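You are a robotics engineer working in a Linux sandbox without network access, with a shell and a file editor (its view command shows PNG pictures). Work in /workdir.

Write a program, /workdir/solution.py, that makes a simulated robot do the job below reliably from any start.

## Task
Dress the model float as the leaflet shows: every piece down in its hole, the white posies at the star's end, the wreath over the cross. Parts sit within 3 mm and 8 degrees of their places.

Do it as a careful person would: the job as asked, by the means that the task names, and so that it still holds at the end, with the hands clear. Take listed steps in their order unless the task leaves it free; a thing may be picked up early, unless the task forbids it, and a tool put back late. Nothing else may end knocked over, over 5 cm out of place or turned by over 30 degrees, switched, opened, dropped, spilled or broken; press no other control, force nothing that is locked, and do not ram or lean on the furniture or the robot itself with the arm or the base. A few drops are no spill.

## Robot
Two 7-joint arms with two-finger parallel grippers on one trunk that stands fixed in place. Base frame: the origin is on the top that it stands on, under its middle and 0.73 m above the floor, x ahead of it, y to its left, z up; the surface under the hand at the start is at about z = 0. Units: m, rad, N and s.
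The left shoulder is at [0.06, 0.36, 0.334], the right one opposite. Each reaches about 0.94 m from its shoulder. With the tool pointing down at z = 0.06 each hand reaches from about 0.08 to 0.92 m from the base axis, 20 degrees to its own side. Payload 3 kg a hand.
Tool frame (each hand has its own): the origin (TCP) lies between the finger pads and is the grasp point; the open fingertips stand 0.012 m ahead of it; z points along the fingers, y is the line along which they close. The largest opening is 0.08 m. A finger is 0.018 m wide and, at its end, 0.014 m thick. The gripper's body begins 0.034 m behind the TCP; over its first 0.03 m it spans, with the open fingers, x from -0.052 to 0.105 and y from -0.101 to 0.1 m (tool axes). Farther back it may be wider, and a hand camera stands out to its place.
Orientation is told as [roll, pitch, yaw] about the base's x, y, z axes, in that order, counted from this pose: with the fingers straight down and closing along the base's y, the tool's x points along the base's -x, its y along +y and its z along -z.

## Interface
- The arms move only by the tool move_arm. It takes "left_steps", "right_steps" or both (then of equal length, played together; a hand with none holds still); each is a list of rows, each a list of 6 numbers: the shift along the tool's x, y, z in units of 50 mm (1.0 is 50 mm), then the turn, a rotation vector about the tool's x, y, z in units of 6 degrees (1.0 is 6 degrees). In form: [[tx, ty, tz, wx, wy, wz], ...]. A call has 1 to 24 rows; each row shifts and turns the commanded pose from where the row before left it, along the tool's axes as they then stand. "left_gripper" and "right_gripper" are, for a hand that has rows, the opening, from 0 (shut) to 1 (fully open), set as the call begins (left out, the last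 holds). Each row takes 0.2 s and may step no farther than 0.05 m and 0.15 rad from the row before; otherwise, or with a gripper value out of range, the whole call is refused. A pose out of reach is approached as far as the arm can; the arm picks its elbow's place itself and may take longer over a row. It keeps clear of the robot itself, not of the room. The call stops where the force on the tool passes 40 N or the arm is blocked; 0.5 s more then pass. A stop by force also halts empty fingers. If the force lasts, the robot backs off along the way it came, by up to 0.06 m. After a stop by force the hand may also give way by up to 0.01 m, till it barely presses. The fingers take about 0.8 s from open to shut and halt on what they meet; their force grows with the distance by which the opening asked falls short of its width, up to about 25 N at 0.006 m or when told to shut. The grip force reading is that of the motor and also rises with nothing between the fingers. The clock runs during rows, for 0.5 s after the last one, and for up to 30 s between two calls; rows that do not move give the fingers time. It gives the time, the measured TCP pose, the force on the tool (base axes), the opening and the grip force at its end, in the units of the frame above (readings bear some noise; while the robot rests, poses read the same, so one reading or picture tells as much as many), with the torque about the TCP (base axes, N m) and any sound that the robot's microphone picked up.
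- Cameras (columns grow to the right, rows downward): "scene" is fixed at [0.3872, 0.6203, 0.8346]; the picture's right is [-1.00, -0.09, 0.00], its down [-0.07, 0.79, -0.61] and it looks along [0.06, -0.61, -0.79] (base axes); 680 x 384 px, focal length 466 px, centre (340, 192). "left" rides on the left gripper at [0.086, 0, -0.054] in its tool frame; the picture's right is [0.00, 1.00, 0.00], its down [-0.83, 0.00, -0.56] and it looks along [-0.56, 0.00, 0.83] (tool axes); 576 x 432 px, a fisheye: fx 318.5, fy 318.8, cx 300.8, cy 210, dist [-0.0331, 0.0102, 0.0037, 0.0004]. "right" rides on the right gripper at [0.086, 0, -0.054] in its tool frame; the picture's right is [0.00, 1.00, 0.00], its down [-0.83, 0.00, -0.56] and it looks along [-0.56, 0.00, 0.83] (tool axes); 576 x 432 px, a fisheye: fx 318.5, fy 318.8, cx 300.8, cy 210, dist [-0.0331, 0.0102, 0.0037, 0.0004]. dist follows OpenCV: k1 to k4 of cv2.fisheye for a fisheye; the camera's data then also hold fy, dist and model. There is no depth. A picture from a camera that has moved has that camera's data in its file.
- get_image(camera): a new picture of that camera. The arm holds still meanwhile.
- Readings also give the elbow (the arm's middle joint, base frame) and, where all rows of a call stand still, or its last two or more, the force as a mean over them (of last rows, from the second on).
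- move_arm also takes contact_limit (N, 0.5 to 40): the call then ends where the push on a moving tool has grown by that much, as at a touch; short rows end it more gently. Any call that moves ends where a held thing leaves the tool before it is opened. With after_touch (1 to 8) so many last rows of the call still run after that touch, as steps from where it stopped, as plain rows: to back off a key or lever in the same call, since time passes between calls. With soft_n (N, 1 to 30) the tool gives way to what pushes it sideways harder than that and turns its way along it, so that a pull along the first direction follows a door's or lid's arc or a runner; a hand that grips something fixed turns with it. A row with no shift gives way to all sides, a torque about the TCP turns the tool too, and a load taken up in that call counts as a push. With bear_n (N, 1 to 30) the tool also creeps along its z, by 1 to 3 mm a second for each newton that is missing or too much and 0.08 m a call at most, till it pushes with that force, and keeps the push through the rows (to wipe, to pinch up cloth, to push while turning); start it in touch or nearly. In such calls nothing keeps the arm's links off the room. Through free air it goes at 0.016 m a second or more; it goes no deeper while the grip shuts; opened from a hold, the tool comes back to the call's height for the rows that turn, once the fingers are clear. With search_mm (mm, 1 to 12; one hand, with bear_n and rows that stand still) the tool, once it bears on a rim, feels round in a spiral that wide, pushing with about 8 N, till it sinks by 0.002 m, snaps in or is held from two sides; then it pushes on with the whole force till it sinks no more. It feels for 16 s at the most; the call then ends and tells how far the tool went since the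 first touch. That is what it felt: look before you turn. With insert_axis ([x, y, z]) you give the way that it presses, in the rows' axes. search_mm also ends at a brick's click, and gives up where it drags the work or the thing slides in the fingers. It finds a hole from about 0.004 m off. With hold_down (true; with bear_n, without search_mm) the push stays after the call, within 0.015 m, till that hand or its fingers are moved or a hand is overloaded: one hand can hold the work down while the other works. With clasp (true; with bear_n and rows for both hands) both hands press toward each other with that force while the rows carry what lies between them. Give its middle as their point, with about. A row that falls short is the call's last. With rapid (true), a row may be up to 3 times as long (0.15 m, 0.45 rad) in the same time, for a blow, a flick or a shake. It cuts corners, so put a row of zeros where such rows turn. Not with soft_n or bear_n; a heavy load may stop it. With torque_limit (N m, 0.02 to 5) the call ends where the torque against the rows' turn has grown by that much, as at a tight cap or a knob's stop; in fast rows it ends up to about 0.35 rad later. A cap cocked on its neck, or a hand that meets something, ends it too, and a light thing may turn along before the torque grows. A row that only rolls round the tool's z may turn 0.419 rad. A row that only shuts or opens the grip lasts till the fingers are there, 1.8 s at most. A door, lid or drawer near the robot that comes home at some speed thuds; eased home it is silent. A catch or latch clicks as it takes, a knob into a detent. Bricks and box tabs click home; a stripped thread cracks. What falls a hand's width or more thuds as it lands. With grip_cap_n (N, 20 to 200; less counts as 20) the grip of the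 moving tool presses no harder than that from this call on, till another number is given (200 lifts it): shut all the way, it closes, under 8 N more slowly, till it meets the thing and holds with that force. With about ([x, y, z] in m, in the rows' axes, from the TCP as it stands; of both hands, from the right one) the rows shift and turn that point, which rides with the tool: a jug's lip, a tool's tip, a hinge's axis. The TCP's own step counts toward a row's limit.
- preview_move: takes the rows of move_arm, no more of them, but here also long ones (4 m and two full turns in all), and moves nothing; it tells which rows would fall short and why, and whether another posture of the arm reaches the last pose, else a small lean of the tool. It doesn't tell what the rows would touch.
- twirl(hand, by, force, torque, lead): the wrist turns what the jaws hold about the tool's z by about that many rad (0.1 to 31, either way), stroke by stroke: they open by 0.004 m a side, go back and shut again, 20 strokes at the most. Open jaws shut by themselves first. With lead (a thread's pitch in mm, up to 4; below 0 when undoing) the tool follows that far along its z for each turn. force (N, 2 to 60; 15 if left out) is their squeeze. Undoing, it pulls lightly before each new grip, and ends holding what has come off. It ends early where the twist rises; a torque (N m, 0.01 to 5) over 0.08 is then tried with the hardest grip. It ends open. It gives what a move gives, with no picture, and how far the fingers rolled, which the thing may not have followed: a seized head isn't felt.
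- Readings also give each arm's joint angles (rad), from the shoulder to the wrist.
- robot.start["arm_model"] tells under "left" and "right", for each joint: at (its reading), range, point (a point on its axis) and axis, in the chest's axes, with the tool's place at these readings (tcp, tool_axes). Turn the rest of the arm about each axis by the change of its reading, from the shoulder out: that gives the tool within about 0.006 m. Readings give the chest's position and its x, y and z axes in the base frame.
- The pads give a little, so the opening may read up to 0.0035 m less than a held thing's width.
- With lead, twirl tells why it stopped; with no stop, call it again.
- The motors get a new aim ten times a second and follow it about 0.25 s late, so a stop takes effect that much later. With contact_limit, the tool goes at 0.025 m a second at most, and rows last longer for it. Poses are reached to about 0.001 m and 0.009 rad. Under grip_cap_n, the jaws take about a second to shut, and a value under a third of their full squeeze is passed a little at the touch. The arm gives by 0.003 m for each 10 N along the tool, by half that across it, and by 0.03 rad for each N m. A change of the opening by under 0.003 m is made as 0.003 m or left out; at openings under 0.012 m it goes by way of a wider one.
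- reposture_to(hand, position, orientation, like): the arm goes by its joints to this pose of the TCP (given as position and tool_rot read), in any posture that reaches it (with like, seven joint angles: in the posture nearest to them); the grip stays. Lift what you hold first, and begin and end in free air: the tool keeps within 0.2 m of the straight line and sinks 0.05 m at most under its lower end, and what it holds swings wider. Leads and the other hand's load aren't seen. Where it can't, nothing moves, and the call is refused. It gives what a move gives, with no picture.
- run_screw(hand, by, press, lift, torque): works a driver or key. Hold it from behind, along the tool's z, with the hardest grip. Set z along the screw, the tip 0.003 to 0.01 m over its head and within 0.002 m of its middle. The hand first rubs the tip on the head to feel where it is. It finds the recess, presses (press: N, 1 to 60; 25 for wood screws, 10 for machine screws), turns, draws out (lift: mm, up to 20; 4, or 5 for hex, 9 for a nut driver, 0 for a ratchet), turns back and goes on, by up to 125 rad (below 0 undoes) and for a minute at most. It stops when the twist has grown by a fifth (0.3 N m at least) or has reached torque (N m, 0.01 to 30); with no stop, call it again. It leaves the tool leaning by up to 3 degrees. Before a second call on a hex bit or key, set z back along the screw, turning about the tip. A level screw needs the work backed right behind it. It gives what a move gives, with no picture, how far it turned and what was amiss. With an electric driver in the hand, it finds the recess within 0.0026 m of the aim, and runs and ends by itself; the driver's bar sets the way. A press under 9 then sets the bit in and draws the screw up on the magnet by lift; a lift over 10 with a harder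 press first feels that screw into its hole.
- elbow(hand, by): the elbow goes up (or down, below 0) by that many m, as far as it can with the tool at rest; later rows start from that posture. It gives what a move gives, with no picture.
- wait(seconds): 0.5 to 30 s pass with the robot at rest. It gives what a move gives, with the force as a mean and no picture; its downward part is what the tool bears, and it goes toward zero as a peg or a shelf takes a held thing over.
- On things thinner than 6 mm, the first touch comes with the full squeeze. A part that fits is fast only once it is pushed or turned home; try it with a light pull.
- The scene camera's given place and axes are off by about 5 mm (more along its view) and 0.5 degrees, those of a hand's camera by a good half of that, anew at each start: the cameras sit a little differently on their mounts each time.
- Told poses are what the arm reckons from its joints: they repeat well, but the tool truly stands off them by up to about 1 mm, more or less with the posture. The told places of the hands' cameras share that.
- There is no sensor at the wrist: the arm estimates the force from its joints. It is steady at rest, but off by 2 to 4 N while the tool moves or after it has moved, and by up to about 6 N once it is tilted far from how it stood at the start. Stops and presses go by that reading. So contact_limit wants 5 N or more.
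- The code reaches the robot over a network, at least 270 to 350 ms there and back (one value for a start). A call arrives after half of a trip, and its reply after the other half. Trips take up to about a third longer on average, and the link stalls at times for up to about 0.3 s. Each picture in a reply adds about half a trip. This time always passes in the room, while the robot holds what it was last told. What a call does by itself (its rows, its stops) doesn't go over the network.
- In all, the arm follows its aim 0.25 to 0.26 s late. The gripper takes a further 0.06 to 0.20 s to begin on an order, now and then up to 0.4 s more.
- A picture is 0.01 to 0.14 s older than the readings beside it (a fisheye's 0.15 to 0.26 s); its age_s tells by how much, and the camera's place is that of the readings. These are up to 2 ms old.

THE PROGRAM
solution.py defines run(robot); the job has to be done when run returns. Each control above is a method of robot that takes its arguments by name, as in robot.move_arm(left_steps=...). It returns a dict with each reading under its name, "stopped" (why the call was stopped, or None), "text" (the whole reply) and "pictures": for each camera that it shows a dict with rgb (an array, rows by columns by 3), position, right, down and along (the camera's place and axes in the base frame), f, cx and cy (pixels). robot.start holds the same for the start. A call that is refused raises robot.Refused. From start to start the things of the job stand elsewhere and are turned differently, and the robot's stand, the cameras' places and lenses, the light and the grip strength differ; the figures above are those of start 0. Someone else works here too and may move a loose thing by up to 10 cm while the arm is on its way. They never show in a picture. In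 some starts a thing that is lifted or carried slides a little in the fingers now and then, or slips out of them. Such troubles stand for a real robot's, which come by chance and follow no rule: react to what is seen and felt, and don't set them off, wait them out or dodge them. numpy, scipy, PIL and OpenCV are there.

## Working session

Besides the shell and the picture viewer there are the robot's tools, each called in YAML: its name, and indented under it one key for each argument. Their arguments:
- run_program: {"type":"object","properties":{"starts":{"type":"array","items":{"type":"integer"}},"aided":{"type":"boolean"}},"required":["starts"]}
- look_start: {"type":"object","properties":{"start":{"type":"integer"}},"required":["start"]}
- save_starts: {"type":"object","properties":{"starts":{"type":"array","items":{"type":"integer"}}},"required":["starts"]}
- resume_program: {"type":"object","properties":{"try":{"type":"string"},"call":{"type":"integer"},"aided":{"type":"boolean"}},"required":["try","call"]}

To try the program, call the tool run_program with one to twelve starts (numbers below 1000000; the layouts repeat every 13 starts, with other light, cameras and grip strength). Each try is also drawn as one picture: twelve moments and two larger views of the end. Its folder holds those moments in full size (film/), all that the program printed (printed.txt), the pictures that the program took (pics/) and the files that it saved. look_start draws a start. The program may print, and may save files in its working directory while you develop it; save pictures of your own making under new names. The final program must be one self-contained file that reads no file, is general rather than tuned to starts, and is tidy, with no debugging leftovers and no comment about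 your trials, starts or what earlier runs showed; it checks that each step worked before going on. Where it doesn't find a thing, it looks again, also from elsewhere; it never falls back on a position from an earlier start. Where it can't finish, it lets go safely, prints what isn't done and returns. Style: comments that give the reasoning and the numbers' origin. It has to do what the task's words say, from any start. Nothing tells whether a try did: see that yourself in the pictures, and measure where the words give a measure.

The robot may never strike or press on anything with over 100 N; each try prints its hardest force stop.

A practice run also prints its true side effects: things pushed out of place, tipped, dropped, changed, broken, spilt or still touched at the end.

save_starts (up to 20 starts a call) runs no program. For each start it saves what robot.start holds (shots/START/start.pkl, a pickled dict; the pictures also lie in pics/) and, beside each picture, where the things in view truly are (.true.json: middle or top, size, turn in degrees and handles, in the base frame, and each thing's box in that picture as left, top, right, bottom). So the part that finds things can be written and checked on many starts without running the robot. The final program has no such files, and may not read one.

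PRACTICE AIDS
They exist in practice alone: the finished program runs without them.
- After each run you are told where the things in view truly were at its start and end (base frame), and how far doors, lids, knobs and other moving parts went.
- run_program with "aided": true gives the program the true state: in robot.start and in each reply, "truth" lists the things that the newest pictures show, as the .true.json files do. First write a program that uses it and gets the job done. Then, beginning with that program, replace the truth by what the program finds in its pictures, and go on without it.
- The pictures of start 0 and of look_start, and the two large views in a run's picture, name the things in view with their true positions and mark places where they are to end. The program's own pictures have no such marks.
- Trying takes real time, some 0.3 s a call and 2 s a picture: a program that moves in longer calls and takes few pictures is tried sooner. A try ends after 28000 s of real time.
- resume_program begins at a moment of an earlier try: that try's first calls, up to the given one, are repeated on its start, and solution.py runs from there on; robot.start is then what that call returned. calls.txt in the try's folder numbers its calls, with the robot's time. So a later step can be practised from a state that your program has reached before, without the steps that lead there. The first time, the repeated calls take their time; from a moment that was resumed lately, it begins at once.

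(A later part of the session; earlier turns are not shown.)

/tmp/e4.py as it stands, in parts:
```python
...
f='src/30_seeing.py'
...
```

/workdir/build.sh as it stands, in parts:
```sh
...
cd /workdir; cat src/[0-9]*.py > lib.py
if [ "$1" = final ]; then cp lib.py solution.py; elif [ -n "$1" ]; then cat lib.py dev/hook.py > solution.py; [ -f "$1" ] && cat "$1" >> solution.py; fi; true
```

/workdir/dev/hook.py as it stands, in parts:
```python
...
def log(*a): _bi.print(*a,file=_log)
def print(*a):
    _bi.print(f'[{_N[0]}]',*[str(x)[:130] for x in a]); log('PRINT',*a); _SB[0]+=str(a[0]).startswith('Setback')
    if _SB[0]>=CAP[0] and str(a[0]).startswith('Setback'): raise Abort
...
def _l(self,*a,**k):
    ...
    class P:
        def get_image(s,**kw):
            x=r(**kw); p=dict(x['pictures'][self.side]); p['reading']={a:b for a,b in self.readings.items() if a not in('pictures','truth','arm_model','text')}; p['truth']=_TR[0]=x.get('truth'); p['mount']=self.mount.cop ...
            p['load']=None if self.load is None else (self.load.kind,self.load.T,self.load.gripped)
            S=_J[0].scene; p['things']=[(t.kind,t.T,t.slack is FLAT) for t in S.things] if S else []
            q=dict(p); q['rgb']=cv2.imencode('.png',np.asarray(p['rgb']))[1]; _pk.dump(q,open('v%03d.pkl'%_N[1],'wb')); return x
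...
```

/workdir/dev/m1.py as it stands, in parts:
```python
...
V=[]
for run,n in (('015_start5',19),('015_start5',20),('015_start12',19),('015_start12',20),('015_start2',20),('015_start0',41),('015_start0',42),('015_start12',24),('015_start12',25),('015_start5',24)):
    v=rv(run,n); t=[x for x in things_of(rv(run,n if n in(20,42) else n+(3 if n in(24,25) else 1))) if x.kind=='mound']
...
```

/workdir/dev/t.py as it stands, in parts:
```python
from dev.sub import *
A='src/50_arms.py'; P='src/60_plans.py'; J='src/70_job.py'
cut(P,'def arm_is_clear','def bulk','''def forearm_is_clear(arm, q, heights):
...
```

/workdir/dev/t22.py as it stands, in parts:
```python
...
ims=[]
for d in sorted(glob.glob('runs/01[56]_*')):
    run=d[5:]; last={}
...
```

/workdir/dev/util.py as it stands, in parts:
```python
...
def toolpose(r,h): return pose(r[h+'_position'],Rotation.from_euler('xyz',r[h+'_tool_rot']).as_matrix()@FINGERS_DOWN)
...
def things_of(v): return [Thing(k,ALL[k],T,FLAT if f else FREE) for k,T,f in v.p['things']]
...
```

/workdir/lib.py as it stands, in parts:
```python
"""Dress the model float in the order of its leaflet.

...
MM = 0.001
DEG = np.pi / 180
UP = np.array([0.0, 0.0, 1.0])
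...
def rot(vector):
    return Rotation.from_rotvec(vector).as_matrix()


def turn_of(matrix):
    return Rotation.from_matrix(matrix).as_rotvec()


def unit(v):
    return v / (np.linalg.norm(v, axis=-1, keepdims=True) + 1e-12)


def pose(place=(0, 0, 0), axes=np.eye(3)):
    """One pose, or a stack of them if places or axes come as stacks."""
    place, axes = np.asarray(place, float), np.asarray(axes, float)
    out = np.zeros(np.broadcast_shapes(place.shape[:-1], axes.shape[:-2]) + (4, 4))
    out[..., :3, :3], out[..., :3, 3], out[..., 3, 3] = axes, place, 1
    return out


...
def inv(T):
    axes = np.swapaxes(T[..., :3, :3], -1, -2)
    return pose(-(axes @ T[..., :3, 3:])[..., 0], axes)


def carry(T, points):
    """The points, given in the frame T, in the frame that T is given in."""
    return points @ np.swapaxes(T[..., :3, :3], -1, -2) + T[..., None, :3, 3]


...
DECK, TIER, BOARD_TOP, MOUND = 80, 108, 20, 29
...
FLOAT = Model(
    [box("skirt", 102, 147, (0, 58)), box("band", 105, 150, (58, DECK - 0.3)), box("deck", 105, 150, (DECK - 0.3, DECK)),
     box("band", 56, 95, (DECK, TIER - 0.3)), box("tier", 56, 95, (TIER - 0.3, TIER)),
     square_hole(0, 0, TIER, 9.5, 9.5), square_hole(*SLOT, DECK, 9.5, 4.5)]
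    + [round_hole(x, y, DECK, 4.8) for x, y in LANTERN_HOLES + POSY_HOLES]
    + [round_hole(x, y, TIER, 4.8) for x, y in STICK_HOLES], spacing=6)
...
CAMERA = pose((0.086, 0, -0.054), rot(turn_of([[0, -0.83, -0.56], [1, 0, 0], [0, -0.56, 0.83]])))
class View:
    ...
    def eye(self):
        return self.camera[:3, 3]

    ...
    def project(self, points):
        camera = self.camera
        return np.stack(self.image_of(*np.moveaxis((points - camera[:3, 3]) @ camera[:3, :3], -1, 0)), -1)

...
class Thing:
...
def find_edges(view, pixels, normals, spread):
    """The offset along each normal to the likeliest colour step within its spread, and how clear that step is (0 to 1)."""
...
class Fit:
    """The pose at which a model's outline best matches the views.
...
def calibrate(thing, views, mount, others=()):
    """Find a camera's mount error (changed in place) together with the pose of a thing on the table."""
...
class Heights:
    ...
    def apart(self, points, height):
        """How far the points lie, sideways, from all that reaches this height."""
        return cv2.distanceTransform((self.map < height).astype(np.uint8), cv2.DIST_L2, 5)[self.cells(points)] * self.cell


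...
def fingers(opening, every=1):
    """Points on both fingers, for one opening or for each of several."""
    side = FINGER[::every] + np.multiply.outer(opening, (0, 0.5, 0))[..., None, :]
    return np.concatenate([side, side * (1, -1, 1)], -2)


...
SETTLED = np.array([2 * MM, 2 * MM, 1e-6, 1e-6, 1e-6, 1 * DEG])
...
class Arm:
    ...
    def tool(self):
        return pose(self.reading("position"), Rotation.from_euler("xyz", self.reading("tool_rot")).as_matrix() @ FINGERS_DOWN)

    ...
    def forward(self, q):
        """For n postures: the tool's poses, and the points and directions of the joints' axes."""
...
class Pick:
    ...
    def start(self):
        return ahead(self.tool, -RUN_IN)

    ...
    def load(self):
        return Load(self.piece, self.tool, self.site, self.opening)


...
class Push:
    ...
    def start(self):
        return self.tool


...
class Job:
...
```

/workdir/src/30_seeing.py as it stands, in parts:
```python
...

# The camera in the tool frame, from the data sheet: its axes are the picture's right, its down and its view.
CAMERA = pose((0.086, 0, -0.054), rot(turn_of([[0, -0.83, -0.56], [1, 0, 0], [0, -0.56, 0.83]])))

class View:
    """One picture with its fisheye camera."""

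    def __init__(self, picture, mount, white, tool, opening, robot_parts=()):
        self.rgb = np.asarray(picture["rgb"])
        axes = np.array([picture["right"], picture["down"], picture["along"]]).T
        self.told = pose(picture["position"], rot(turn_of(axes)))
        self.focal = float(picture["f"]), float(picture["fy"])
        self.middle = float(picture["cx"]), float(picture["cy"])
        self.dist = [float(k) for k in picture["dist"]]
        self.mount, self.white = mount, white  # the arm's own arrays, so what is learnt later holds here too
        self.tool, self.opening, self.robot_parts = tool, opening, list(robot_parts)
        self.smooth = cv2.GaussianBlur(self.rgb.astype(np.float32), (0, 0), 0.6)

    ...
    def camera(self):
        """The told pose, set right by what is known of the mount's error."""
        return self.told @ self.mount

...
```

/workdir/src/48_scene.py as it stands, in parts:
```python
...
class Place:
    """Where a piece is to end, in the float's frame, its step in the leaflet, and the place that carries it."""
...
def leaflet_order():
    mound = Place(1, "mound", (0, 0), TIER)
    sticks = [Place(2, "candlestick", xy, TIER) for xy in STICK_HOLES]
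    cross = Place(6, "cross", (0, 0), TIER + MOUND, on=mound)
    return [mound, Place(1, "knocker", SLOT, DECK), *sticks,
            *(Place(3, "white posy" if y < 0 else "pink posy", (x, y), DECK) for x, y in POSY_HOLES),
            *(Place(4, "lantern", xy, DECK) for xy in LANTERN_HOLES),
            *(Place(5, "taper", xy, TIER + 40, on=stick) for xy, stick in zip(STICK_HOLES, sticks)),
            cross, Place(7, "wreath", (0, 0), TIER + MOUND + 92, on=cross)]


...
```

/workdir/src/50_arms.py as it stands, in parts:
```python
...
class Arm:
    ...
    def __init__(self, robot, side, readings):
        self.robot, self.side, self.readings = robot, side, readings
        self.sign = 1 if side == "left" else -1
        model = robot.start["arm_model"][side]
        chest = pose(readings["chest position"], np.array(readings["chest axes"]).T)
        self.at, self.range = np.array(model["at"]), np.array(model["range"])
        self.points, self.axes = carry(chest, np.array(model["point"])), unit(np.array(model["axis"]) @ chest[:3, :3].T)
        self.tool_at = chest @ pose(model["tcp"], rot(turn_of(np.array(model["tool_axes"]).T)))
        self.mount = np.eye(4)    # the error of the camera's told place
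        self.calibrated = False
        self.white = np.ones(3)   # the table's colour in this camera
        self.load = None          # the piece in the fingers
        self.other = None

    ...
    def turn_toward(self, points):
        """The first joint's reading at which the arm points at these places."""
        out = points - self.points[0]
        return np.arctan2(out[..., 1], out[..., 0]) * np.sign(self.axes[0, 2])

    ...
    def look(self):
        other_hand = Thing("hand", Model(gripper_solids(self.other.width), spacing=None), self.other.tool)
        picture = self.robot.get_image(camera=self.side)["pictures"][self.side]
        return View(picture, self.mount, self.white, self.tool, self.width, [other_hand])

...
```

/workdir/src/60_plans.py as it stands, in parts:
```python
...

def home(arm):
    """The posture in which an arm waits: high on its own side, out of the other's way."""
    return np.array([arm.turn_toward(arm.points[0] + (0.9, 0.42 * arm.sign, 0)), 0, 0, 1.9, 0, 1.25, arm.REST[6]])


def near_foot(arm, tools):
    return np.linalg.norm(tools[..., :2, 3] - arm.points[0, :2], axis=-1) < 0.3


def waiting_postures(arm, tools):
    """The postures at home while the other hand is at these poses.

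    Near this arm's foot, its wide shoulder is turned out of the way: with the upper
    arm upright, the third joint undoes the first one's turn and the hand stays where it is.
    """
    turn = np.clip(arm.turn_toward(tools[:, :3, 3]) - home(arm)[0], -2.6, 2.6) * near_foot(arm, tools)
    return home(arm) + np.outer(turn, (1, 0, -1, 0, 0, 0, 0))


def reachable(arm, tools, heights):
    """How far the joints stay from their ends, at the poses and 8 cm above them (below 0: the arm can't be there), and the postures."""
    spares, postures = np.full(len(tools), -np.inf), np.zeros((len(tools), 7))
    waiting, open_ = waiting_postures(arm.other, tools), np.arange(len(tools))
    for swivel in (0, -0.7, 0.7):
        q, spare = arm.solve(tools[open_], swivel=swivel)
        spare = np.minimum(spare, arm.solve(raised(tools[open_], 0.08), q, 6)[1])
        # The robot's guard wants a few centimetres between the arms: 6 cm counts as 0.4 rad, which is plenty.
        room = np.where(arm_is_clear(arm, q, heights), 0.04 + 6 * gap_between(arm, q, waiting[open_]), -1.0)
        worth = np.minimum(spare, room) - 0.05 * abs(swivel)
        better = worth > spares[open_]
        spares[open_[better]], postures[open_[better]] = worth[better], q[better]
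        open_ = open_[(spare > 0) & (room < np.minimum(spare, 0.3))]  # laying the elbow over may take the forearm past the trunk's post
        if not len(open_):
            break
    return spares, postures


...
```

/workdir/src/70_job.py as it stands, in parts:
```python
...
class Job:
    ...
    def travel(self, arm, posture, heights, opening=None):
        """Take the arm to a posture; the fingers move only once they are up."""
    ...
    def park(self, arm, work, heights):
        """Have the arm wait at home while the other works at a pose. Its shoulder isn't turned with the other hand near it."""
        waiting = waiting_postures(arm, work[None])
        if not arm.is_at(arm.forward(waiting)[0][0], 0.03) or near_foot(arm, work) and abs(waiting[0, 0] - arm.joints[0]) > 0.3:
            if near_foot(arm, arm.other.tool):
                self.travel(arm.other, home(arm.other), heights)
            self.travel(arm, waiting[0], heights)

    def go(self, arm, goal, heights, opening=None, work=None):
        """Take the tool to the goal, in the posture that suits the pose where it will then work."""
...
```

```bash
cd /workdir && export OMP_NUM_THREADS=1 OPENBLAS_NUM_THREADS=1 && cat > dev/t24.py <<'E'
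from dev.util import *
import glob,re
def edges(half,a=8.8,t=10,b=-8):
    E={}
    for s in (-1,1):
        E['tip',s]=([(a,s*(half+y),t) for y in (2,3.5,5,6)],(0,1,0))
        E['back',s]=([(-a,s*(half+y),b) for y in (1.5,2.5,3.5,4.5)],(0,1,0))
        E['far',s]=([(-a,s*half,z) for z in (-6,-4,-2)],(0,0,1))
    return E
R={0:[],1:[]}
for d in sorted(glob.glob('runs/01[56]_*')):
    run=d[5:]
    if run in('015_start0','015_start8'): continue
    V=[rv(run,n) for n in range(1,20)]; th=things_of(V[-1]); V=V[:-1]
    tr=[t for v in V for t in v.p['truth'] if t['name']=='model float'][0]
    for side in ('left','right'):
      vs=[v for v in V if v.side==side]
      for mode in (0,1):
        fl=Thing('float',FLOAT,[t for t in th if t.kind=='float'][0].T); M=np.eye(4); oth=[t for t in th if t.kind!='float']
        for v in vs:
            v.mount=M
            if mode: v.told=v.tool@CAMERA
        calibrate(fl,vs[:6],M); calibrate(fl,vs,M,oth)
        sup=[Fit(FLOAT,fl.T,[v],SETTLED,others=oth,spreads=(2,1.2)) for v in vs]; dv=np.array([(f.T-fl.T)[:2,3] for f in sup if f.count>100])*1e3
        out={}
        for v in vs:
            for k,(P,D) in edges(v.opening*500).items():
                P=carry(v.tool,np.array(P)*MM); px=v.project(P); al=unit(v.project(P+v.tool[:3,:3]@np.array(D)*1e-4)-px); nr=al[:,::-1]*(1,-1)
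                miss,cl=find_edges(v,px,nr,np.full(len(P),4.))
                out.setdefault(k,[]).extend(miss[cl>.5])
        r=[np.median(out[k]) for k in out]; R[mode].append(r)
        print(run[4:],side[0],mode,'M',(M[:3,3]*1e3).round(1),(turn_of(M[:3,:3])/DEG).round(2),'err',((fl.T[:2,3]-tr['centre'][:2])*1e3).round(1),'scatter',dv.std(0).round(2),'pads',np.round(r,1),'%.1f'%np.mean([np.median(np.abs(np.array(out[k])-np.median(out[k]))) for k in out]))
for m in R: print(np.mean(R[m],0),np.std(R[m],0))
E
python -m dev.t24
```

```text
start10 l 0 M [ 0.1  2.  -4.9] [ 0.38  0.04 -0.28] err [-1.  -0.7] scatter [0.24 0.18] pads [-0.9  2.9  0.3 -1.1  2.9  0.9] 1.9
start10 l 1 M [-0.5  1.8 -4.8] [ 0.14  0.17 -0.1 ] err [-0.  -0.1] scatter [0.26 0.4 ] pads [-0.9  6.1  0.1 -1.6  3.1  0.3] 0.5
start10 r 0 M [-0.5  0.9 -3.1] [-0.1  -0.04  0.17] err [-1.5  1. ] scatter [0.09 0.31] pads [-0.3  4.  -1.1 -0.6  3.3 -1.4] 2.4
start10 r 1 M [-0.7  0.  -2.9] [-0.43 -0.08  0.34] err [-0.2  0.1] scatter [0.15 0.24] pads [-0.6  6.6  0.5 -0.7  3.5 -0.5] 0.6
start12 l 0 M [ 1.2 -1.1 -3.3] [ 0.24 -0.02 -0.21] err [1.3 0. ] scatter [0.16 0.15] pads [-2.3  4.6 -1.6 -2.5  4.3 -0.3] 1.0
start12 l 1 M [ 1.2 -1.8 -3.3] [-0.1  -0.04 -0.1 ] err [0.7 0.2] scatter [0.26 0.32] pads [-0.1  6.4  0.2 -0.6  6.1 -0.5] 0.2
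start12 r 0 M [ 0.2  3.5 -5.1] [-0.17 -0.03  0.04] err [-0.1 -0.9] scatter [0.2  0.15] pads [-1.1  5.   1.2 -1.   5.  -0. ] 1.7
start12 r 1 M [-0.4  2.7 -5. ] [-0.52  0.09  0.05] err [ 0.3 -0.1] scatter [0.42 0.59] pads [-1.5  6.1  0.6 -1.2  6.  -0.7] 0.1
start2 l 0 M [-1.4  3.2  2.1] [ 0.03 -0.05 -0.42] err [1.3 0.8] scatter [0.25 0.39] pads [-3.5  2.9 -2.5 -4.7  2.4 -0.9] 1.9
start2 l 1 M [-0.8  2.7  2.3] [-0.25 -0.17 -0.42] err [-0.2  0.8] scatter [0.33 0.17] pads [-2.1  5.9 -0.4 -2.3  5.8 -1.2] 0.1
start2 r 0 M [0.2 0.2 0.4] [-0.04 -0.06  0.05] err [-0.1 -1. ] scatter [0.13 0.23] pads [-0.6  2.9  0.3 -0.2  2.6  2.6] 2.0
start2 r 1 M [-0.4 -0.4  0.5] [-0.36  0.09 -0.06] err [-0.5  0.7] scatter [0.49 0.16] pads [-1.8  5.1  0.5 -1.3  5.4 -0.1] 0.1
start5 l 0 M [-0.5  3.5 -2.8] [-0.25  0.05  0.07] err [ 0.6 -1.2] scatter [0.16 0.34] pads [-5.2  2.5  1.9 -3.8  1.6  3. ] 1.8
start5 l 1 M [-0.2  2.7 -2.8] [-0.63 -0.04 -0.  ] err [-0.   0.5] scatter [0.32 0.18] pads [-1.1  6.1  1.  -1.9  5.5 -0.2] 0.1
start5 r 0 M [-3.2  2.2 -4.5] [-0.31 -0.13  0.02] err [-0.9 -1.8] scatter [0.48 0.18] pads [ 0.4  3.4  4.4 -0.4  4.4  0. ] 2.1
start5 r 1 M [-2.7  1.8 -4.2] [-0.57 -0.24 -0.13] err [ 0.2 -0.5] scatter [0.27 0.15] pads [-1.6  5.5  0.1 -1.9  5.1 -0.5] 0.1
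start0 l 0 M [-0.7 -1.3 -2.4] [ 0.18  0.1  -0.07] err [-0.3  2. ] scatter [0.15 0.32] pads [ 1.2  4.  -0.4  0.3  4.7 -2.3] 2.1
start0 l 1 M [-0.9 -1.3 -2.2] [ 0.01  0.09 -0.07] err [0.2 0.3] scatter [0.42 0.36] pads [-2.   5.2 -0.6 -2.3  5.4 -0.1] 0.1
start0 r 0 M [ 1.2 -1.7 -2.1] [ 0.43  0.01 -0.03] err [1.1 2. ] scatter [0.12 0.29] pads [-2.   3.5 -2.2 -3.5  3.1  0.8] 2.4
start0 r 1 M [ 1.2 -2.3 -2. ] [ 0.11  0.   -0.02] err [-0.1  0.3] scatter [0.21 0.27] pads [-2.4  4.9  0.5 -2.5  4.8 -0.2] 0.1
start3 l 0 M [ 3.  -1.6 -0.3] [ 0.01  0.25 -0.43] err [-0.4 -1.2] scatter [0.31 0.2 ] pads [-3.6  3.5  2.6 -2.7  1.3  2.8] 1.6
start3 l 1 M [ 3.2 -2.1 -0.3] [-0.28  0.19 -0.34] err [0.  0.4] scatter [1.02 0.47] pads [-1.6  5.1 -0.3 -2.2  5.1 -1. ] 0.2
start3 r 0 M [ 1.  -0.4 -0.3] [-0.03  0.19 -0.53] err [-1.3 -0.2] scatter [0.28 0.25] pads [ 1.   2.9 -0.6  1.1  0.5 -1.2] 1.6
start3 r 1 M [ 1.2 -1.   0.1] [-0.31  0.13 -0.51] err [-0.1  0. ] scatter [0.19 0.16] pads [-0.8  1.   0.8 -0.3  2.5 -0.5] 1.6
start7 l 0 M [ 1.9 -0.8  0.6] [0.16 0.1  0.02] err [-2.2  0.1] scatter [0.16 0.08] pads [-0.2  3.1  2.  -0.2  3.9  2.2] 1.9
start7 l 1 M [ 2.5 -1.5  0.8] [-0.12 -0.05 -0.02] err [-0.7  0.2] scatter [0.29 0.21] pads [-1.5  5.3 -0.7 -1.7  5.7 -1. ] 0.1
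start7 r 0 M [-0.4  4.8 -6.9] [ 0.22 -0.09  0.08] err [-1.5  1. ] scatter [0.31 0.38] pads [-0.9  2.9 -0.6 -0.7  3.4 -2.4] 1.6
start7 r 1 M [ 0.   4.  -6.7] [-0.06 -0.17 -0.08] err [-0.7 -0.2] scatter [0.48 0.25] pads [-3.1  4.1  0.  -2.7  4.6 -0.4] 0.1
start8 l 0 M [ 1.  -2.5 -0.3] [-0.18 -0.04 -0.01] err [-1.1 -1.6] scatter [0.09 0.2 ] pads [-3.   4.3  1.2 -2.8  4.3  0.5] 1.1
start8 l 1 M [ 0.5 -2.7 -0.2] [-0.37  0.05  0.08] err [-0.7 -0.8] scatter [0.17 0.19] pads [-1.6  5.8  0.3 -2.   5.9 -0.1] 0.1
start8 r 0 M [ 1.7 -0.1  0.5] [ 0.18 -0.1   0.09] err [-1.6 -0.4] scatter [0.11 0.22] pads [ 0.7  4.6 -1.2  1.   3.3 -0.2] 2.3
start8 r 1 M [ 1.  -1.1  0.8] [-0.22  0.01  0.12] err [-0.1 -0.3] scatter [0.16 0.3 ] pads [-0.6  5.   0.4 -0.3  6.5  0. ] 0.4
[-1.28  3.56  0.24 -1.35  3.2   0.25] [1.79 0.73 1.82 1.7  1.23 1.65]
[-1.46  5.28  0.19 -1.59  5.05 -0.41] [0.74 1.26 0.47 0.74 1.08 0.4 ]
```

```bash
cd /workdir && export OMP_NUM_THREADS=1 OPENBLAS_NUM_THREADS=1 && cp -r src bak/src_ctx9 && cat > dev/t25.py <<'E'
from dev.util import *
import glob
for f in sorted(glob.glob('shots/*/start.pkl')):
    st=load(f); o=[]
    for h in ('left','right'):
        T=toolpose(st,h); p=st['pictures'][h]; C=inv(T)@pose(p['position'],np.array([p['right'],p['down'],p['along']]).T)
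        o+=[(C[:3,3]*1e3).round(),round(np.degrees(np.arctan2(-C[0,2],C[2,2])),2)]
    print(f.split('/')[1],*o,end=' | ')
r=Rb(); r.start=load('shots/0/start.pkl'); J=Job(r); a=J.arms[0]
print()
for q in ([-.44,0,0,1.9,0,1.25,-.785],[-.44,-.4,0,2.3,0,1.25,-.785],[-.44,-.5,0,2.4,0,1.25,-.785],[-.44,-.6,0,2.5,0,1.2,-.785],[-.2,-.6,0,2.5,0,1.2,-.785]):
    T,p,ax=a.forward(np.array([q])); print(q,(T[0,:3,3]*1e3).round(),T[0,:3,2].round(2),'elbow',(p[0,3]*1e3).round(),'wrist',(p[0,5]*1e3).round())
print(a.range, a.axes.round(2)); print(J.arms[1].axes.round(2))
E
python -m dev.t25
```

```text
0 [ 87.   1. -54.] 34.25 [ 85.   2. -54.] 34.29 | 1 [ 87.   0. -54.] 34.21 [ 86.   1. -54.] 34.25 | 10 [ 87.  -1. -54.] 34.18 [ 87.   1. -54.] 34.22 | 11 [ 87.  -0. -54.] 34.14 [ 87.   1. -54.] 34.16 | 12 [ 85.  -1. -54.] 34.19 [ 86.  -1. -54.] 34.14 | 13 [ 85.  -0. -54.] 34.22 [ 86.  -1. -54.] 34.17 | 14 [ 87.  -1. -54.] 34.12 [ 87.   1. -54.] 34.18 | 17 [ 86.  -1. -54.] 34.24 [ 87.  -1. -54.] 34.23 | 2 [ 85.  -0. -54.] 34.23 [ 86.  -2. -54.] 34.16 | 22 [ 85.   0. -54.] 34.3 [ 86.  -1. -54.] 34.22 | 3 [ 87.  -1. -54.] 34.22 [ 88.   0. -54.] 34.28 | 35 [ 85.  -1. -54.] 34.27 [ 86.  -2. -54.] 34.23 | 4 [ 87.  -1. -54.] 34.21 [ 88.   0. -54.] 34.16 | 48 [ 86.  -1. -54.] 34.2 [ 87.  -1. -53.] 34.15 | 5 [ 86.  -1. -54.] 34.25 [ 88.  -1. -54.] 34.2 | 6 [ 87.  -0. -54.] 34.31 [ 87.   1. -54.] 34.21 | 7 [ 88.   0. -54.] 34.23 [ 87.   1. -54.] 34.24 | 8 [ 87.  -1. -54.] 34.13 [ 87.  -1. -54.] 34.2 | 9 [ 85.  -1. -54.] 34.23 [ 87.  -1. -54.] 34.15 | 
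[-0.44, 0, 0, 1.9, 0, 1.25, -0.785] [566. 598. 396.] [-0.01 -0.   -1.  ] elbow [135. 395. 650.] wrist [488. 561. 604.]
[-0.44, -0.4, 0, 2.3, 0, 1.25, -0.785] [448. 543. 403.] [-0.01 -0.   -1.  ] elbow [ 17. 340. 657.] wrist [370. 506. 611.]
[-0.44, -0.5, 0, 2.4, 0, 1.25, -0.785] [419. 529. 397.] [-0.01 -0.   -1.  ] elbow [-12. 326. 651.] wrist [341. 492. 605.]
[-0.44, -0.6, 0, 2.5, 0, 1.2, -0.785] [400. 520. 392.] [ 0.04  0.02 -1.  ] elbow [-40. 313. 641.] wrist [313. 479. 595.]
[-0.2, -0.6, 0, 2.5, 0, 1.2, -0.785] [429. 435. 392.] [ 0.04  0.01 -1.  ] elbow [-48. 338. 641.] wrist [334. 415. 595.]
[[-2.86  2.86]
 [-1.73  1.73]
 [-2.86  2.86]
 [ 0.1   3.04]
 [-2.86  2.86]
 [-0.58  3.12]
 [-3.65  2.08]] [[ 0.    0.   -1.  ]
 [ 0.13  0.99  0.  ]
 [-0.15  0.02 -0.99]
 [ 0.21  0.98 -0.01]
 [-0.9   0.2   0.38]
 [ 0.22  0.98 -0.  ]
 [ 0.    0.    1.  ]]
[[ 0.    0.    1.  ]
 [-0.19  0.98  0.  ]
 [ 0.02  0.    1.  ]
 [-0.27  0.96  0.  ]
 [ 0.9   0.25 -0.37]
 [-0.27  0.96 -0.  ]
 [ 0.   -0.   -1.  ]]
```

```bash
cd /workdir && export OMP_NUM_THREADS=1 OPENBLAS_NUM_THREADS=1 && cat > /tmp/e.py <<'E'
import sys; sys.path.insert(0,'/workdir')
from dev.sub import *
f='src/30_seeing.py'
cut(f,'# The camera in the tool frame, from the data sheet','class View:','''# The camera in the tool frame, from the data sheet: it leans 34.2 degrees toward the fingers.
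# Its axes are the picture's right, its down and its view.
CAMERA = pose((0.086, 0, -0.054), rot((0, -34.2 * DEG, 0)) @ rot(UP * np.pi / 2))


''')
sub(f,'''        axes = np.array([picture["right"], picture["down"], picture["along"]]).T
        self.told = pose(picture["position"], rot(turn_of(axes)))
''','')
sub(f,'''        """The told pose, set right by what is known of the mount's error."""
        return self.told @ self.mount''','''        """It is reckoned from the tool's pose, so that an error of that shifts the fingers and what is seen alike."""
        return self.tool @ CAMERA @ self.mount''')
f='src/50_arms.py'
sub(f,'''        picture = self.robot.get_image(camera=self.side)["pictures"][self.side]
        return View(picture, self.mount''','''        self.readings.update(self.robot.get_image(camera=self.side))
        return View(self.readings["pictures"][self.side], self.mount''')
sub(f,"# the error of the camera's told place","# how far the camera sits off its place")
f='src/48_scene.py'
sub(f,'''    cross = Place(6, "cross", (0, 0), TIER + MOUND, on=mound)''','''    cross = Place(6, "cross", (0, 0), TIER + 21, on=mound)  # its foot goes 22 mm into the mound''')
sub(f,'TIER + 40, on=stick','TIER + 41, on=stick')
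sub(f,'TIER + MOUND + 92, on=cross)]','TIER + 21 + 92, on=cross)]  # it rests on the crossbar')
f='src/60_plans.py'
cut(f,'def home(arm):','def near_foot','''def home(arm):
    """The posture in which an arm waits: drawn in, high on its own side and out of the other's way."""
    return np.array([arm.turn_toward(arm.points[0] + (0.9, 0.42 * arm.sign, 0)), -0.6, 0, 2.5, 0, 1.25, arm.REST[6]])


''')
cut(f,'def waiting_postures','def reachable','''def waiting_postures(arm, tools):
    """The postures at home while the other hand is at these poses.

    Near this arm's foot, its wide shoulder is turned out of the way, and the third joint undoes the first one's
    turn. The upper arm keeps some lean: upright, the two joints would line up and the robot couldn't tell them apart.
    """
    turn = np.clip(arm.turn_toward(tools[:, :3, 3]) - home(arm)[0], -2.6, 2.6)
    tucked = np.outer(turn, (1, 0, -1, 0, 0, 0, 0)) + np.outer(np.cos(turn), (0, 0, 0, 0.3, 0, 0, 0)) + (0, 0.3, 0, -0.6, 0, 0, 0)
    return home(arm) + tucked * near_foot(arm, tools)[:, None]


''')
f='src/70_job.py'
cut(f,'        waiting = waiting_postures(arm, work[None])','    def go(','''        waiting = waiting_postures(arm, work[None])[0]
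        if np.abs(waiting - arm.joints)[:6].max() > 0.4:
            if near_foot(arm, arm.other.tool):
                self.travel(arm.other, home(arm.other), heights)
            self.travel(arm, waiting, heights)

''')
sub('dev/hook.py',"p['reading']={a:b for a,b in self.readings.items() if","p['reading']={a:b for a,b in {**self.readings,**x}.items() if")
sub('dev/hook.py',"x=r(**kw); p=","x=r(**kw); _N[1]>1 or log(list(x),x['stopped']); p=")
E
python /tmp/e.py && ./build.sh && python - <<'E'
import sys; sys.path.insert(0,'/workdir')
from dev.util import *
print(CAMERA)
r=Rb(); r.start=load('shots/0/start.pkl'); J=Job(r); a=J.arms[0]
for xy in ((.05,.17),(.2,.2),(.3,.36),(0,.2),(.25,.5)):
    q=waiting_postures(a,pose((*xy,.05))[None]); T,p,_=a.forward(q); print(xy,q[0].round(2),(T[0,:3,3]*1e3).round(),T[0,:3,2].round(2),'elbow',(p[0,3]*1e3).round(),'wrist',(p[0,5]*1e3).round())
E
grep -n "told" src/*.py | cut -c1-140; cat src/47_finding.py
```

```text
[[ 0.   -0.83 -0.56  0.09]
 [ 1.    0.    0.    0.  ]
 [ 0.   -0.56  0.83 -0.05]
 [ 0.    0.    0.    1.  ]]
(0.05, 0.17) [ 1.62 -0.3  -2.06  1.76  0.    1.25 -0.78] [596. 636. 378.] [ 0.1  -0.24 -0.97] elbow [140. 486. 624.] wrist [495. 647. 579.]
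(0.2, 0.2) [ 0.85 -0.3  -1.29  1.98  0.    1.25 -0.78] [537. 597. 400.] [ 0.11 -0.26 -0.96] elbow [ 73. 466. 643.] wrist [434. 615. 599.]
(0.3, 0.36) [ 0.   -0.3  -0.44  2.17  0.    1.25 -0.78] [486. 560. 407.] [ 0.04 -0.12 -0.99] elbow [ 38. 395. 658.] wrist [397. 549. 613.]
(0, 0.2) [ 1.93 -0.3  -2.37  1.69  0.    1.25 -0.78] [616. 643. 369.] [ 0.08 -0.19 -0.98] elbow [167. 480. 618.] wrist [521. 644. 572.]
(0.25, 0.5) [-0.64 -0.3   0.2   2.19  0.    1.25 -0.78] [480. 556. 407.] [-0.03  0.05 -1.  ] elbow [ 57. 337. 660.] wrist [408. 508. 614.]
src/70_job.py:70:        """Take the camera over a target; unless told otherwise, so high that a thing that was moved isn't hit."""

# ---------------------------------------------------------------- finding things by colour and shape

TINT_LOW, TINT_STEP, TINT_COUNT = np.array([-0.2, -1.8, -2.6]), np.array([0.015, 0.025, 0.2]), (114, 96, 18)
HALF_SIZE = np.stack(np.meshgrid(np.arange(288), np.arange(216)), -1).reshape(-1, 2) * 2.0


def likelihoods():
    """For each material and each tint, the logarithm of that tint's likelihood."""
    tint = np.indices(TINT_COUNT, np.float32).reshape(3, -1).T * np.float32(TINT_STEP) + np.float32(TINT_LOW)
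    table = {}
    for name, (*mean, s_red, s_blue, s_light, red_blue, red_light, blue_light) in COLOURS.items():
        red, blue, light = (tint - np.float32(mean)).T
        far = (((red - red_blue * blue - red_light * light) / s_red) ** 2
               + ((blue - blue_light * light) / s_blue) ** 2 + (light / s_light) ** 2)
        # Student's t with 6 degrees of freedom: its tails take in glints and deep shade.
        table[name] = 0.07 / (s_red * s_blue * s_light) * (1 + far / 6) ** -4.5
    table["anything"] = np.mean(list(table.values()), axis=0)
    table["skirt"] = np.maximum(table["skirt"], table["band"] / 2)  # it has a gilt fringe
    table["walnut"] = np.maximum(table["walnut"], table["hole"])  # in shade it is black
    for metal in ("gold", "silver"):
        table[metal] = np.maximum(table[metal], 5 * (tint[:, 2] > 0.35))  # glints
    table["paper"] = table["robot"] = np.maximum(table["white"], table["anything"])
    # The floor of 0.05 lets a pixel that fits nothing, as on an edge, count for nothing.
    return np.log(np.array([table[name] for name in MATERIAL]) + 0.05).astype(np.float32)


LIKELIHOOD = likelihoods()


def tints(view, white):
    light = np.log(view.smooth[::2, ::2].reshape(-1, 3) * (150 / white) + 8)  # the 8 tames the grain in the dark
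    return np.stack([light[:, 0] - light[:, 1], light[:, 2] - light[:, 1], light.mean(1) - np.log(158)], 1)


def table_colour(views):
    """The table is the least red of the large surfaces; its colour takes the camera's cast out."""
    rgb = np.vstack([view.smooth[::6, ::6].reshape(-1, 3) for view in views])
    rgb = rgb[rgb.min(1) > 40]
    hue = np.log(rgb[:, [0, 2]] / rgb[:, [1]])
    alike = hue[:, 0] < np.percentile(hue[:, 0], 15)
    for _ in range(3):
        alike = np.linalg.norm(hue - np.median(hue[alike], axis=0), axis=1) < 0.04
    return np.exp(np.insert(np.median(hue[alike], axis=0), 1, 0)) * np.median(rgb[alike, 1])


class Backdrop:
    """A view at half size, with how far off and how likely each pixel is by the things known so far."""

    def __init__(self, view, table=None, things=()):
        self.view, self.rays = view, view.rays(HALF_SIZE).astype(np.float32)
        steps = np.clip((tints(view, view.white) - TINT_LOW) / TINT_STEP + 0.5, 0, np.array(TINT_COUNT) - 1)
        self.tint = np.ravel_multi_index(steps.astype(int).T, TINT_COUNT).astype(np.int32)
        self.depth = view.eye[2] / np.maximum(-self.rays[:, 2], 0.05)
        self.known = LIKELIHOOD[MATERIAL["anything"], self.tint]
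        if table is not None:
            on_table = table.inside_by(view.eye + self.rays * self.depth[:, None]) > 0.015
            beyond = np.max([LIKELIHOOD[MATERIAL[name], self.tint] for name in ("table", "floor", "robot")], axis=0)
            self.known = np.where(on_table, LIKELIHOOD[MATERIAL["table"], self.tint], beyond)
        self.depth = np.minimum(self.depth, view.behind_hand(self.rays, 1.5 * MM))
        self.depth[np.linalg.norm(HALF_SIZE - view.middle, axis=1) > 325] = 0  # outside the lens's circle
        for thing in [*view.robot_parts, *things]:
            self.paint(thing)

    def paint(self, thing):
        depth, material = thing.model.cast(thing.T, self.view.eye, self.rays)
        front = depth < self.depth
        self.depth[front], self.known[front] = depth[front], LIKELIHOOD[material[front], self.tint[front]]

    def with_things(self, things):
        more = copy.copy(self)
        more.depth, more.known = self.depth.copy(), self.known.copy()
        for thing in things:
            more.paint(thing)
        return more

    def gain(self, x, y, z, materials, behind):
        """For points in the camera's axes: by how much their materials explain the picture better, and if they show."""
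        column, row = (np.rint(v / 2).astype(np.int32) for v in self.view.image_of(x, y, z))
        pixel = np.clip(row, 0, 215) * 288 + np.clip(column, 0, 287)
        shows = (pixel == row * 288 + column) & (column < 288) & (np.sqrt(x * x + y * y + z * z) < self.depth[pixel] + behind)
        return np.clip(LIKELIHOOD[materials, self.tint[pixel]] - self.known[pixel], -3, 3) * shows, shows

    def gain_at(self, points, materials, behind):
        return self.gain(*carry(inv(self.view.camera), points).T, materials, behind)

    def likelihood_at(self, points, material):
        """How much more the points that show look like this material than like a hole."""
        return np.sum(self.gain_at(points, MATERIAL[material], 3 * MM)[0] - self.gain_at(points, MATERIAL["hole"], 3 * MM)[0])


def judge(backdrops, model, poses, every=1):
    """For each pose: the gain summed over the solid angle that shows, its mean, and how many whole views that is."""
    total, area, views = np.zeros((3, len(poses)))
    for backdrop in backdrops:
        T = (inv(backdrop.view.camera) @ poses).astype(np.float32)
        shown = model.shown[((spot(inv(T), (0, 0, 0)) - model.centre) @ SIDES.T).argmax(1), ::every]
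        points = T[:, :3, :3] @ model.skin[::every].T.astype(np.float32) + T[:, :3, 3:]
        gain, shows = backdrop.gain(*np.swapaxes(points, 0, 1), model.skin_materials[::every], 3 * MM)
        shown = shown / (points * points).sum(1)
        total += (gain * shown).sum(1)
        area += (shows * shown).sum(1)
        views += (shows * shown).sum(1) / shown.sum(1)
    return total, total / np.maximum(area, 1e-9), views


def distinct(poses, totals, count, turns):
    """The best of the poses that differ by 40 degrees or 4 cm, for a thing that has so many like turns about its axis."""
    chosen, totals = [], totals.copy()
    while len(chosen) < count and np.isfinite(totals).any():
        chosen.append(poses[totals.argmax()])
        change = inv(chosen[-1]) @ poses
        spin = np.angle(np.exp(1j * turns * np.arctan2(change[:, 1, 0], change[:, 0, 0]))) / max(turns, 1)
        totals[(change[:, 2, 2] > np.cos(40 * DEG)) & (np.abs(spin) < 40 * DEG)
               & (np.linalg.norm(change[:, :3, 3], axis=1) < 0.04)] = -np.inf
    return np.array(chosen)


def climb(backdrops, model, poses, spreads, rounds, every=1):
    """Better each pose by ever smaller random changes (three shifts, three turns). Gives the poses and their totals."""
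    for shrink in 0.72 ** np.arange(rounds):
        change = RANDOM.normal(size=(20, len(poses), 6)) * spreads * shrink
        change[0] = 0
        centres = spot(poses, model.centre)
        tries = pose(centres + change[..., :3], rot(change[..., 3:].reshape(-1, 3)).reshape(20, -1, 3, 3)) @ shifted(poses, -centres)
        totals = judge(backdrops, model, tries.reshape(-1, 4, 4), every)[0].reshape(20, -1)
        poses = tries[totals.argmax(0), np.arange(len(poses))]
    return poses, totals.max(0)


def facing(backdrops, point, count):
    """The views that show a point largest."""
    seeing = [b for b in backdrops if b.view.inside(b.view.project(point), -20)]
    return sorted(seeing, key=lambda b: np.linalg.norm(b.view.eye - point))[:count]


class Table:
    """The table top's outline: the convex hull of the largest patch that has its colour in the views."""

    def __init__(self, backdrops):
        cells = np.moveaxis(np.mgrid[-0.3:1.1:0.01, -0.9:0.9:0.01, 0:1], 0, -1)[:, :, 0]
        gain = sum(b.gain_at(cells.reshape(-1, 3), MATERIAL["table"], MM)[0] for b in backdrops)
        green = cv2.morphologyEx((gain.reshape(cells.shape[:2]) > 1).astype(np.uint8), cv2.MORPH_OPEN, np.ones((2, 2)))
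        _, patches, sizes, _ = cv2.connectedComponentsWithStats(cv2.dilate(green, np.ones((9, 9))))
        largest = (patches == 1 + sizes[1:, cv2.CC_STAT_AREA].argmax()) & (green > 0)
        self.sides = ConvexHull(cells[largest][:, :2]).equations

    def inside_by(self, points):
        return -(points[..., :2] @ self.sides[:, :2].T + self.sides[:, 2]).max(-1)


def find_fixture(backdrops, kind, model):
    """The best place for a large thing that stands flat on the table, anywhere in front of the robot."""
    x, y, yaw = np.mgrid[0.1:0.85:0.05, -0.5:0.51:0.05, 0:360:24].reshape(3, -1)
    poses = pose(np.stack([x, y, 0 * x], 1), rot(np.outer(yaw * DEG, UP)))
    totals = np.concatenate([judge(backdrops, model, part, every=10)[0] for part in np.array_split(poses, 4)])
    for count, spread, every in ((16, 0.025, 8), (5, 0.025, 5), (2, 0.012, 2), (1, 0.005, 1)):
        poses, totals = climb(backdrops, model, distinct(poses, totals, count, 1), spread * np.array([1, 1, 0, 0, 0, 7]), 5, every)
    T = poses[totals.argmax()]
    return Thing(kind, model, T) if judge(backdrops, model, T[None])[1][0] > 1 else None


# The materials that give pieces away.
TELLTALES = {"red": ["mound"], "pink": ["pink posy"], "wax": ["taper"], "silver": ["lantern"], "amber": ["lantern"],
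             "white": ["white posy", "cross"], "gold": ["candlestick", "knocker"], "yellow": ["wreath"]}


def unexplained(backdrops, material, allowed):
    """Places where the views agree on a material that the known things don't account for."""
    index, cell, points = MATERIAL[material], 6 * MM, [np.zeros((0, 3))]
    for b in backdrops:
        odd = (LIKELIHOOD[index, b.tint] - b.known > 2.5).astype(np.uint8).reshape(216, 288)
        odd = np.flatnonzero(cv2.erode(odd, np.ones((2, 2))).ravel() * (b.depth > 0.1) * (b.rays[:, 2] < -0.3))
        odd = odd[::1 + len(odd) // 400]
        back = np.arange(0.004, 0.13, cell) / -b.rays[odd, 2:]
        points.append((b.view.eye + b.rays[odd, None] * (b.depth[odd, None] - back)[..., None]).reshape(-1, 3))
    cells = np.round(np.vstack(points) / cell)
    points = cells[np.unique(cells @ (1e8, 1e4, 1), return_index=True)[1]] * cell
    points = points[allowed(points)]
    gain, views = np.sum([b.gain_at(points, index, 0) for b in backdrops], axis=0)
    merit, seeds = gain / (views + 1), []
    while merit.max(initial=0) > 1.1 and len(seeds) < 8:
        seeds.append(points[merit.argmax()])
        merit[np.linalg.norm(points - seeds[-1], axis=1) < 0.025] = 0
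    return seeds


def guesses_around(backdrops, kind, material, seed, level):
    """Good poses of a piece that have this material at the seed: at rest on the level under it, and of any turn."""
    model, n = MODELS[kind], 400
    skin = model.skin[model.skin_materials == MATERIAL[material]]
    anchors = pose(skin[RANDOM.integers(len(skin), size=n)])
    rests = model.rests[RANDOM.integers(0 if level > 0 else 1, len(model.rests), n)]
    rests = pose(UP * level, rot(np.outer(RANDOM.uniform(-np.pi, np.pi, n), UP))) @ rests
    rests = shifted(rests, (seed - (rests @ anchors)[:, :3, 3]) * (1, 1, 0))
    free = pose(seed, Rotation.from_quat(RANDOM.normal(size=(n, 4))).as_matrix()) @ inv(anchors)
    guesses = []
    for poses, slack, count, rounds in ((rests, FLAT, 10 if TURNS[kind] else 4, 5), (free, FREE, 4, 8)):
        poses = distinct(poses, judge(backdrops, model, poses, every=2)[0], count, TURNS[kind])
        poses, totals = climb(backdrops, model, poses, slack * 1.5, rounds, every=2)
        guesses += [Thing(kind, model, T, slack) for T in distinct(poses, totals, count, TURNS[kind])]
    return guesses
```

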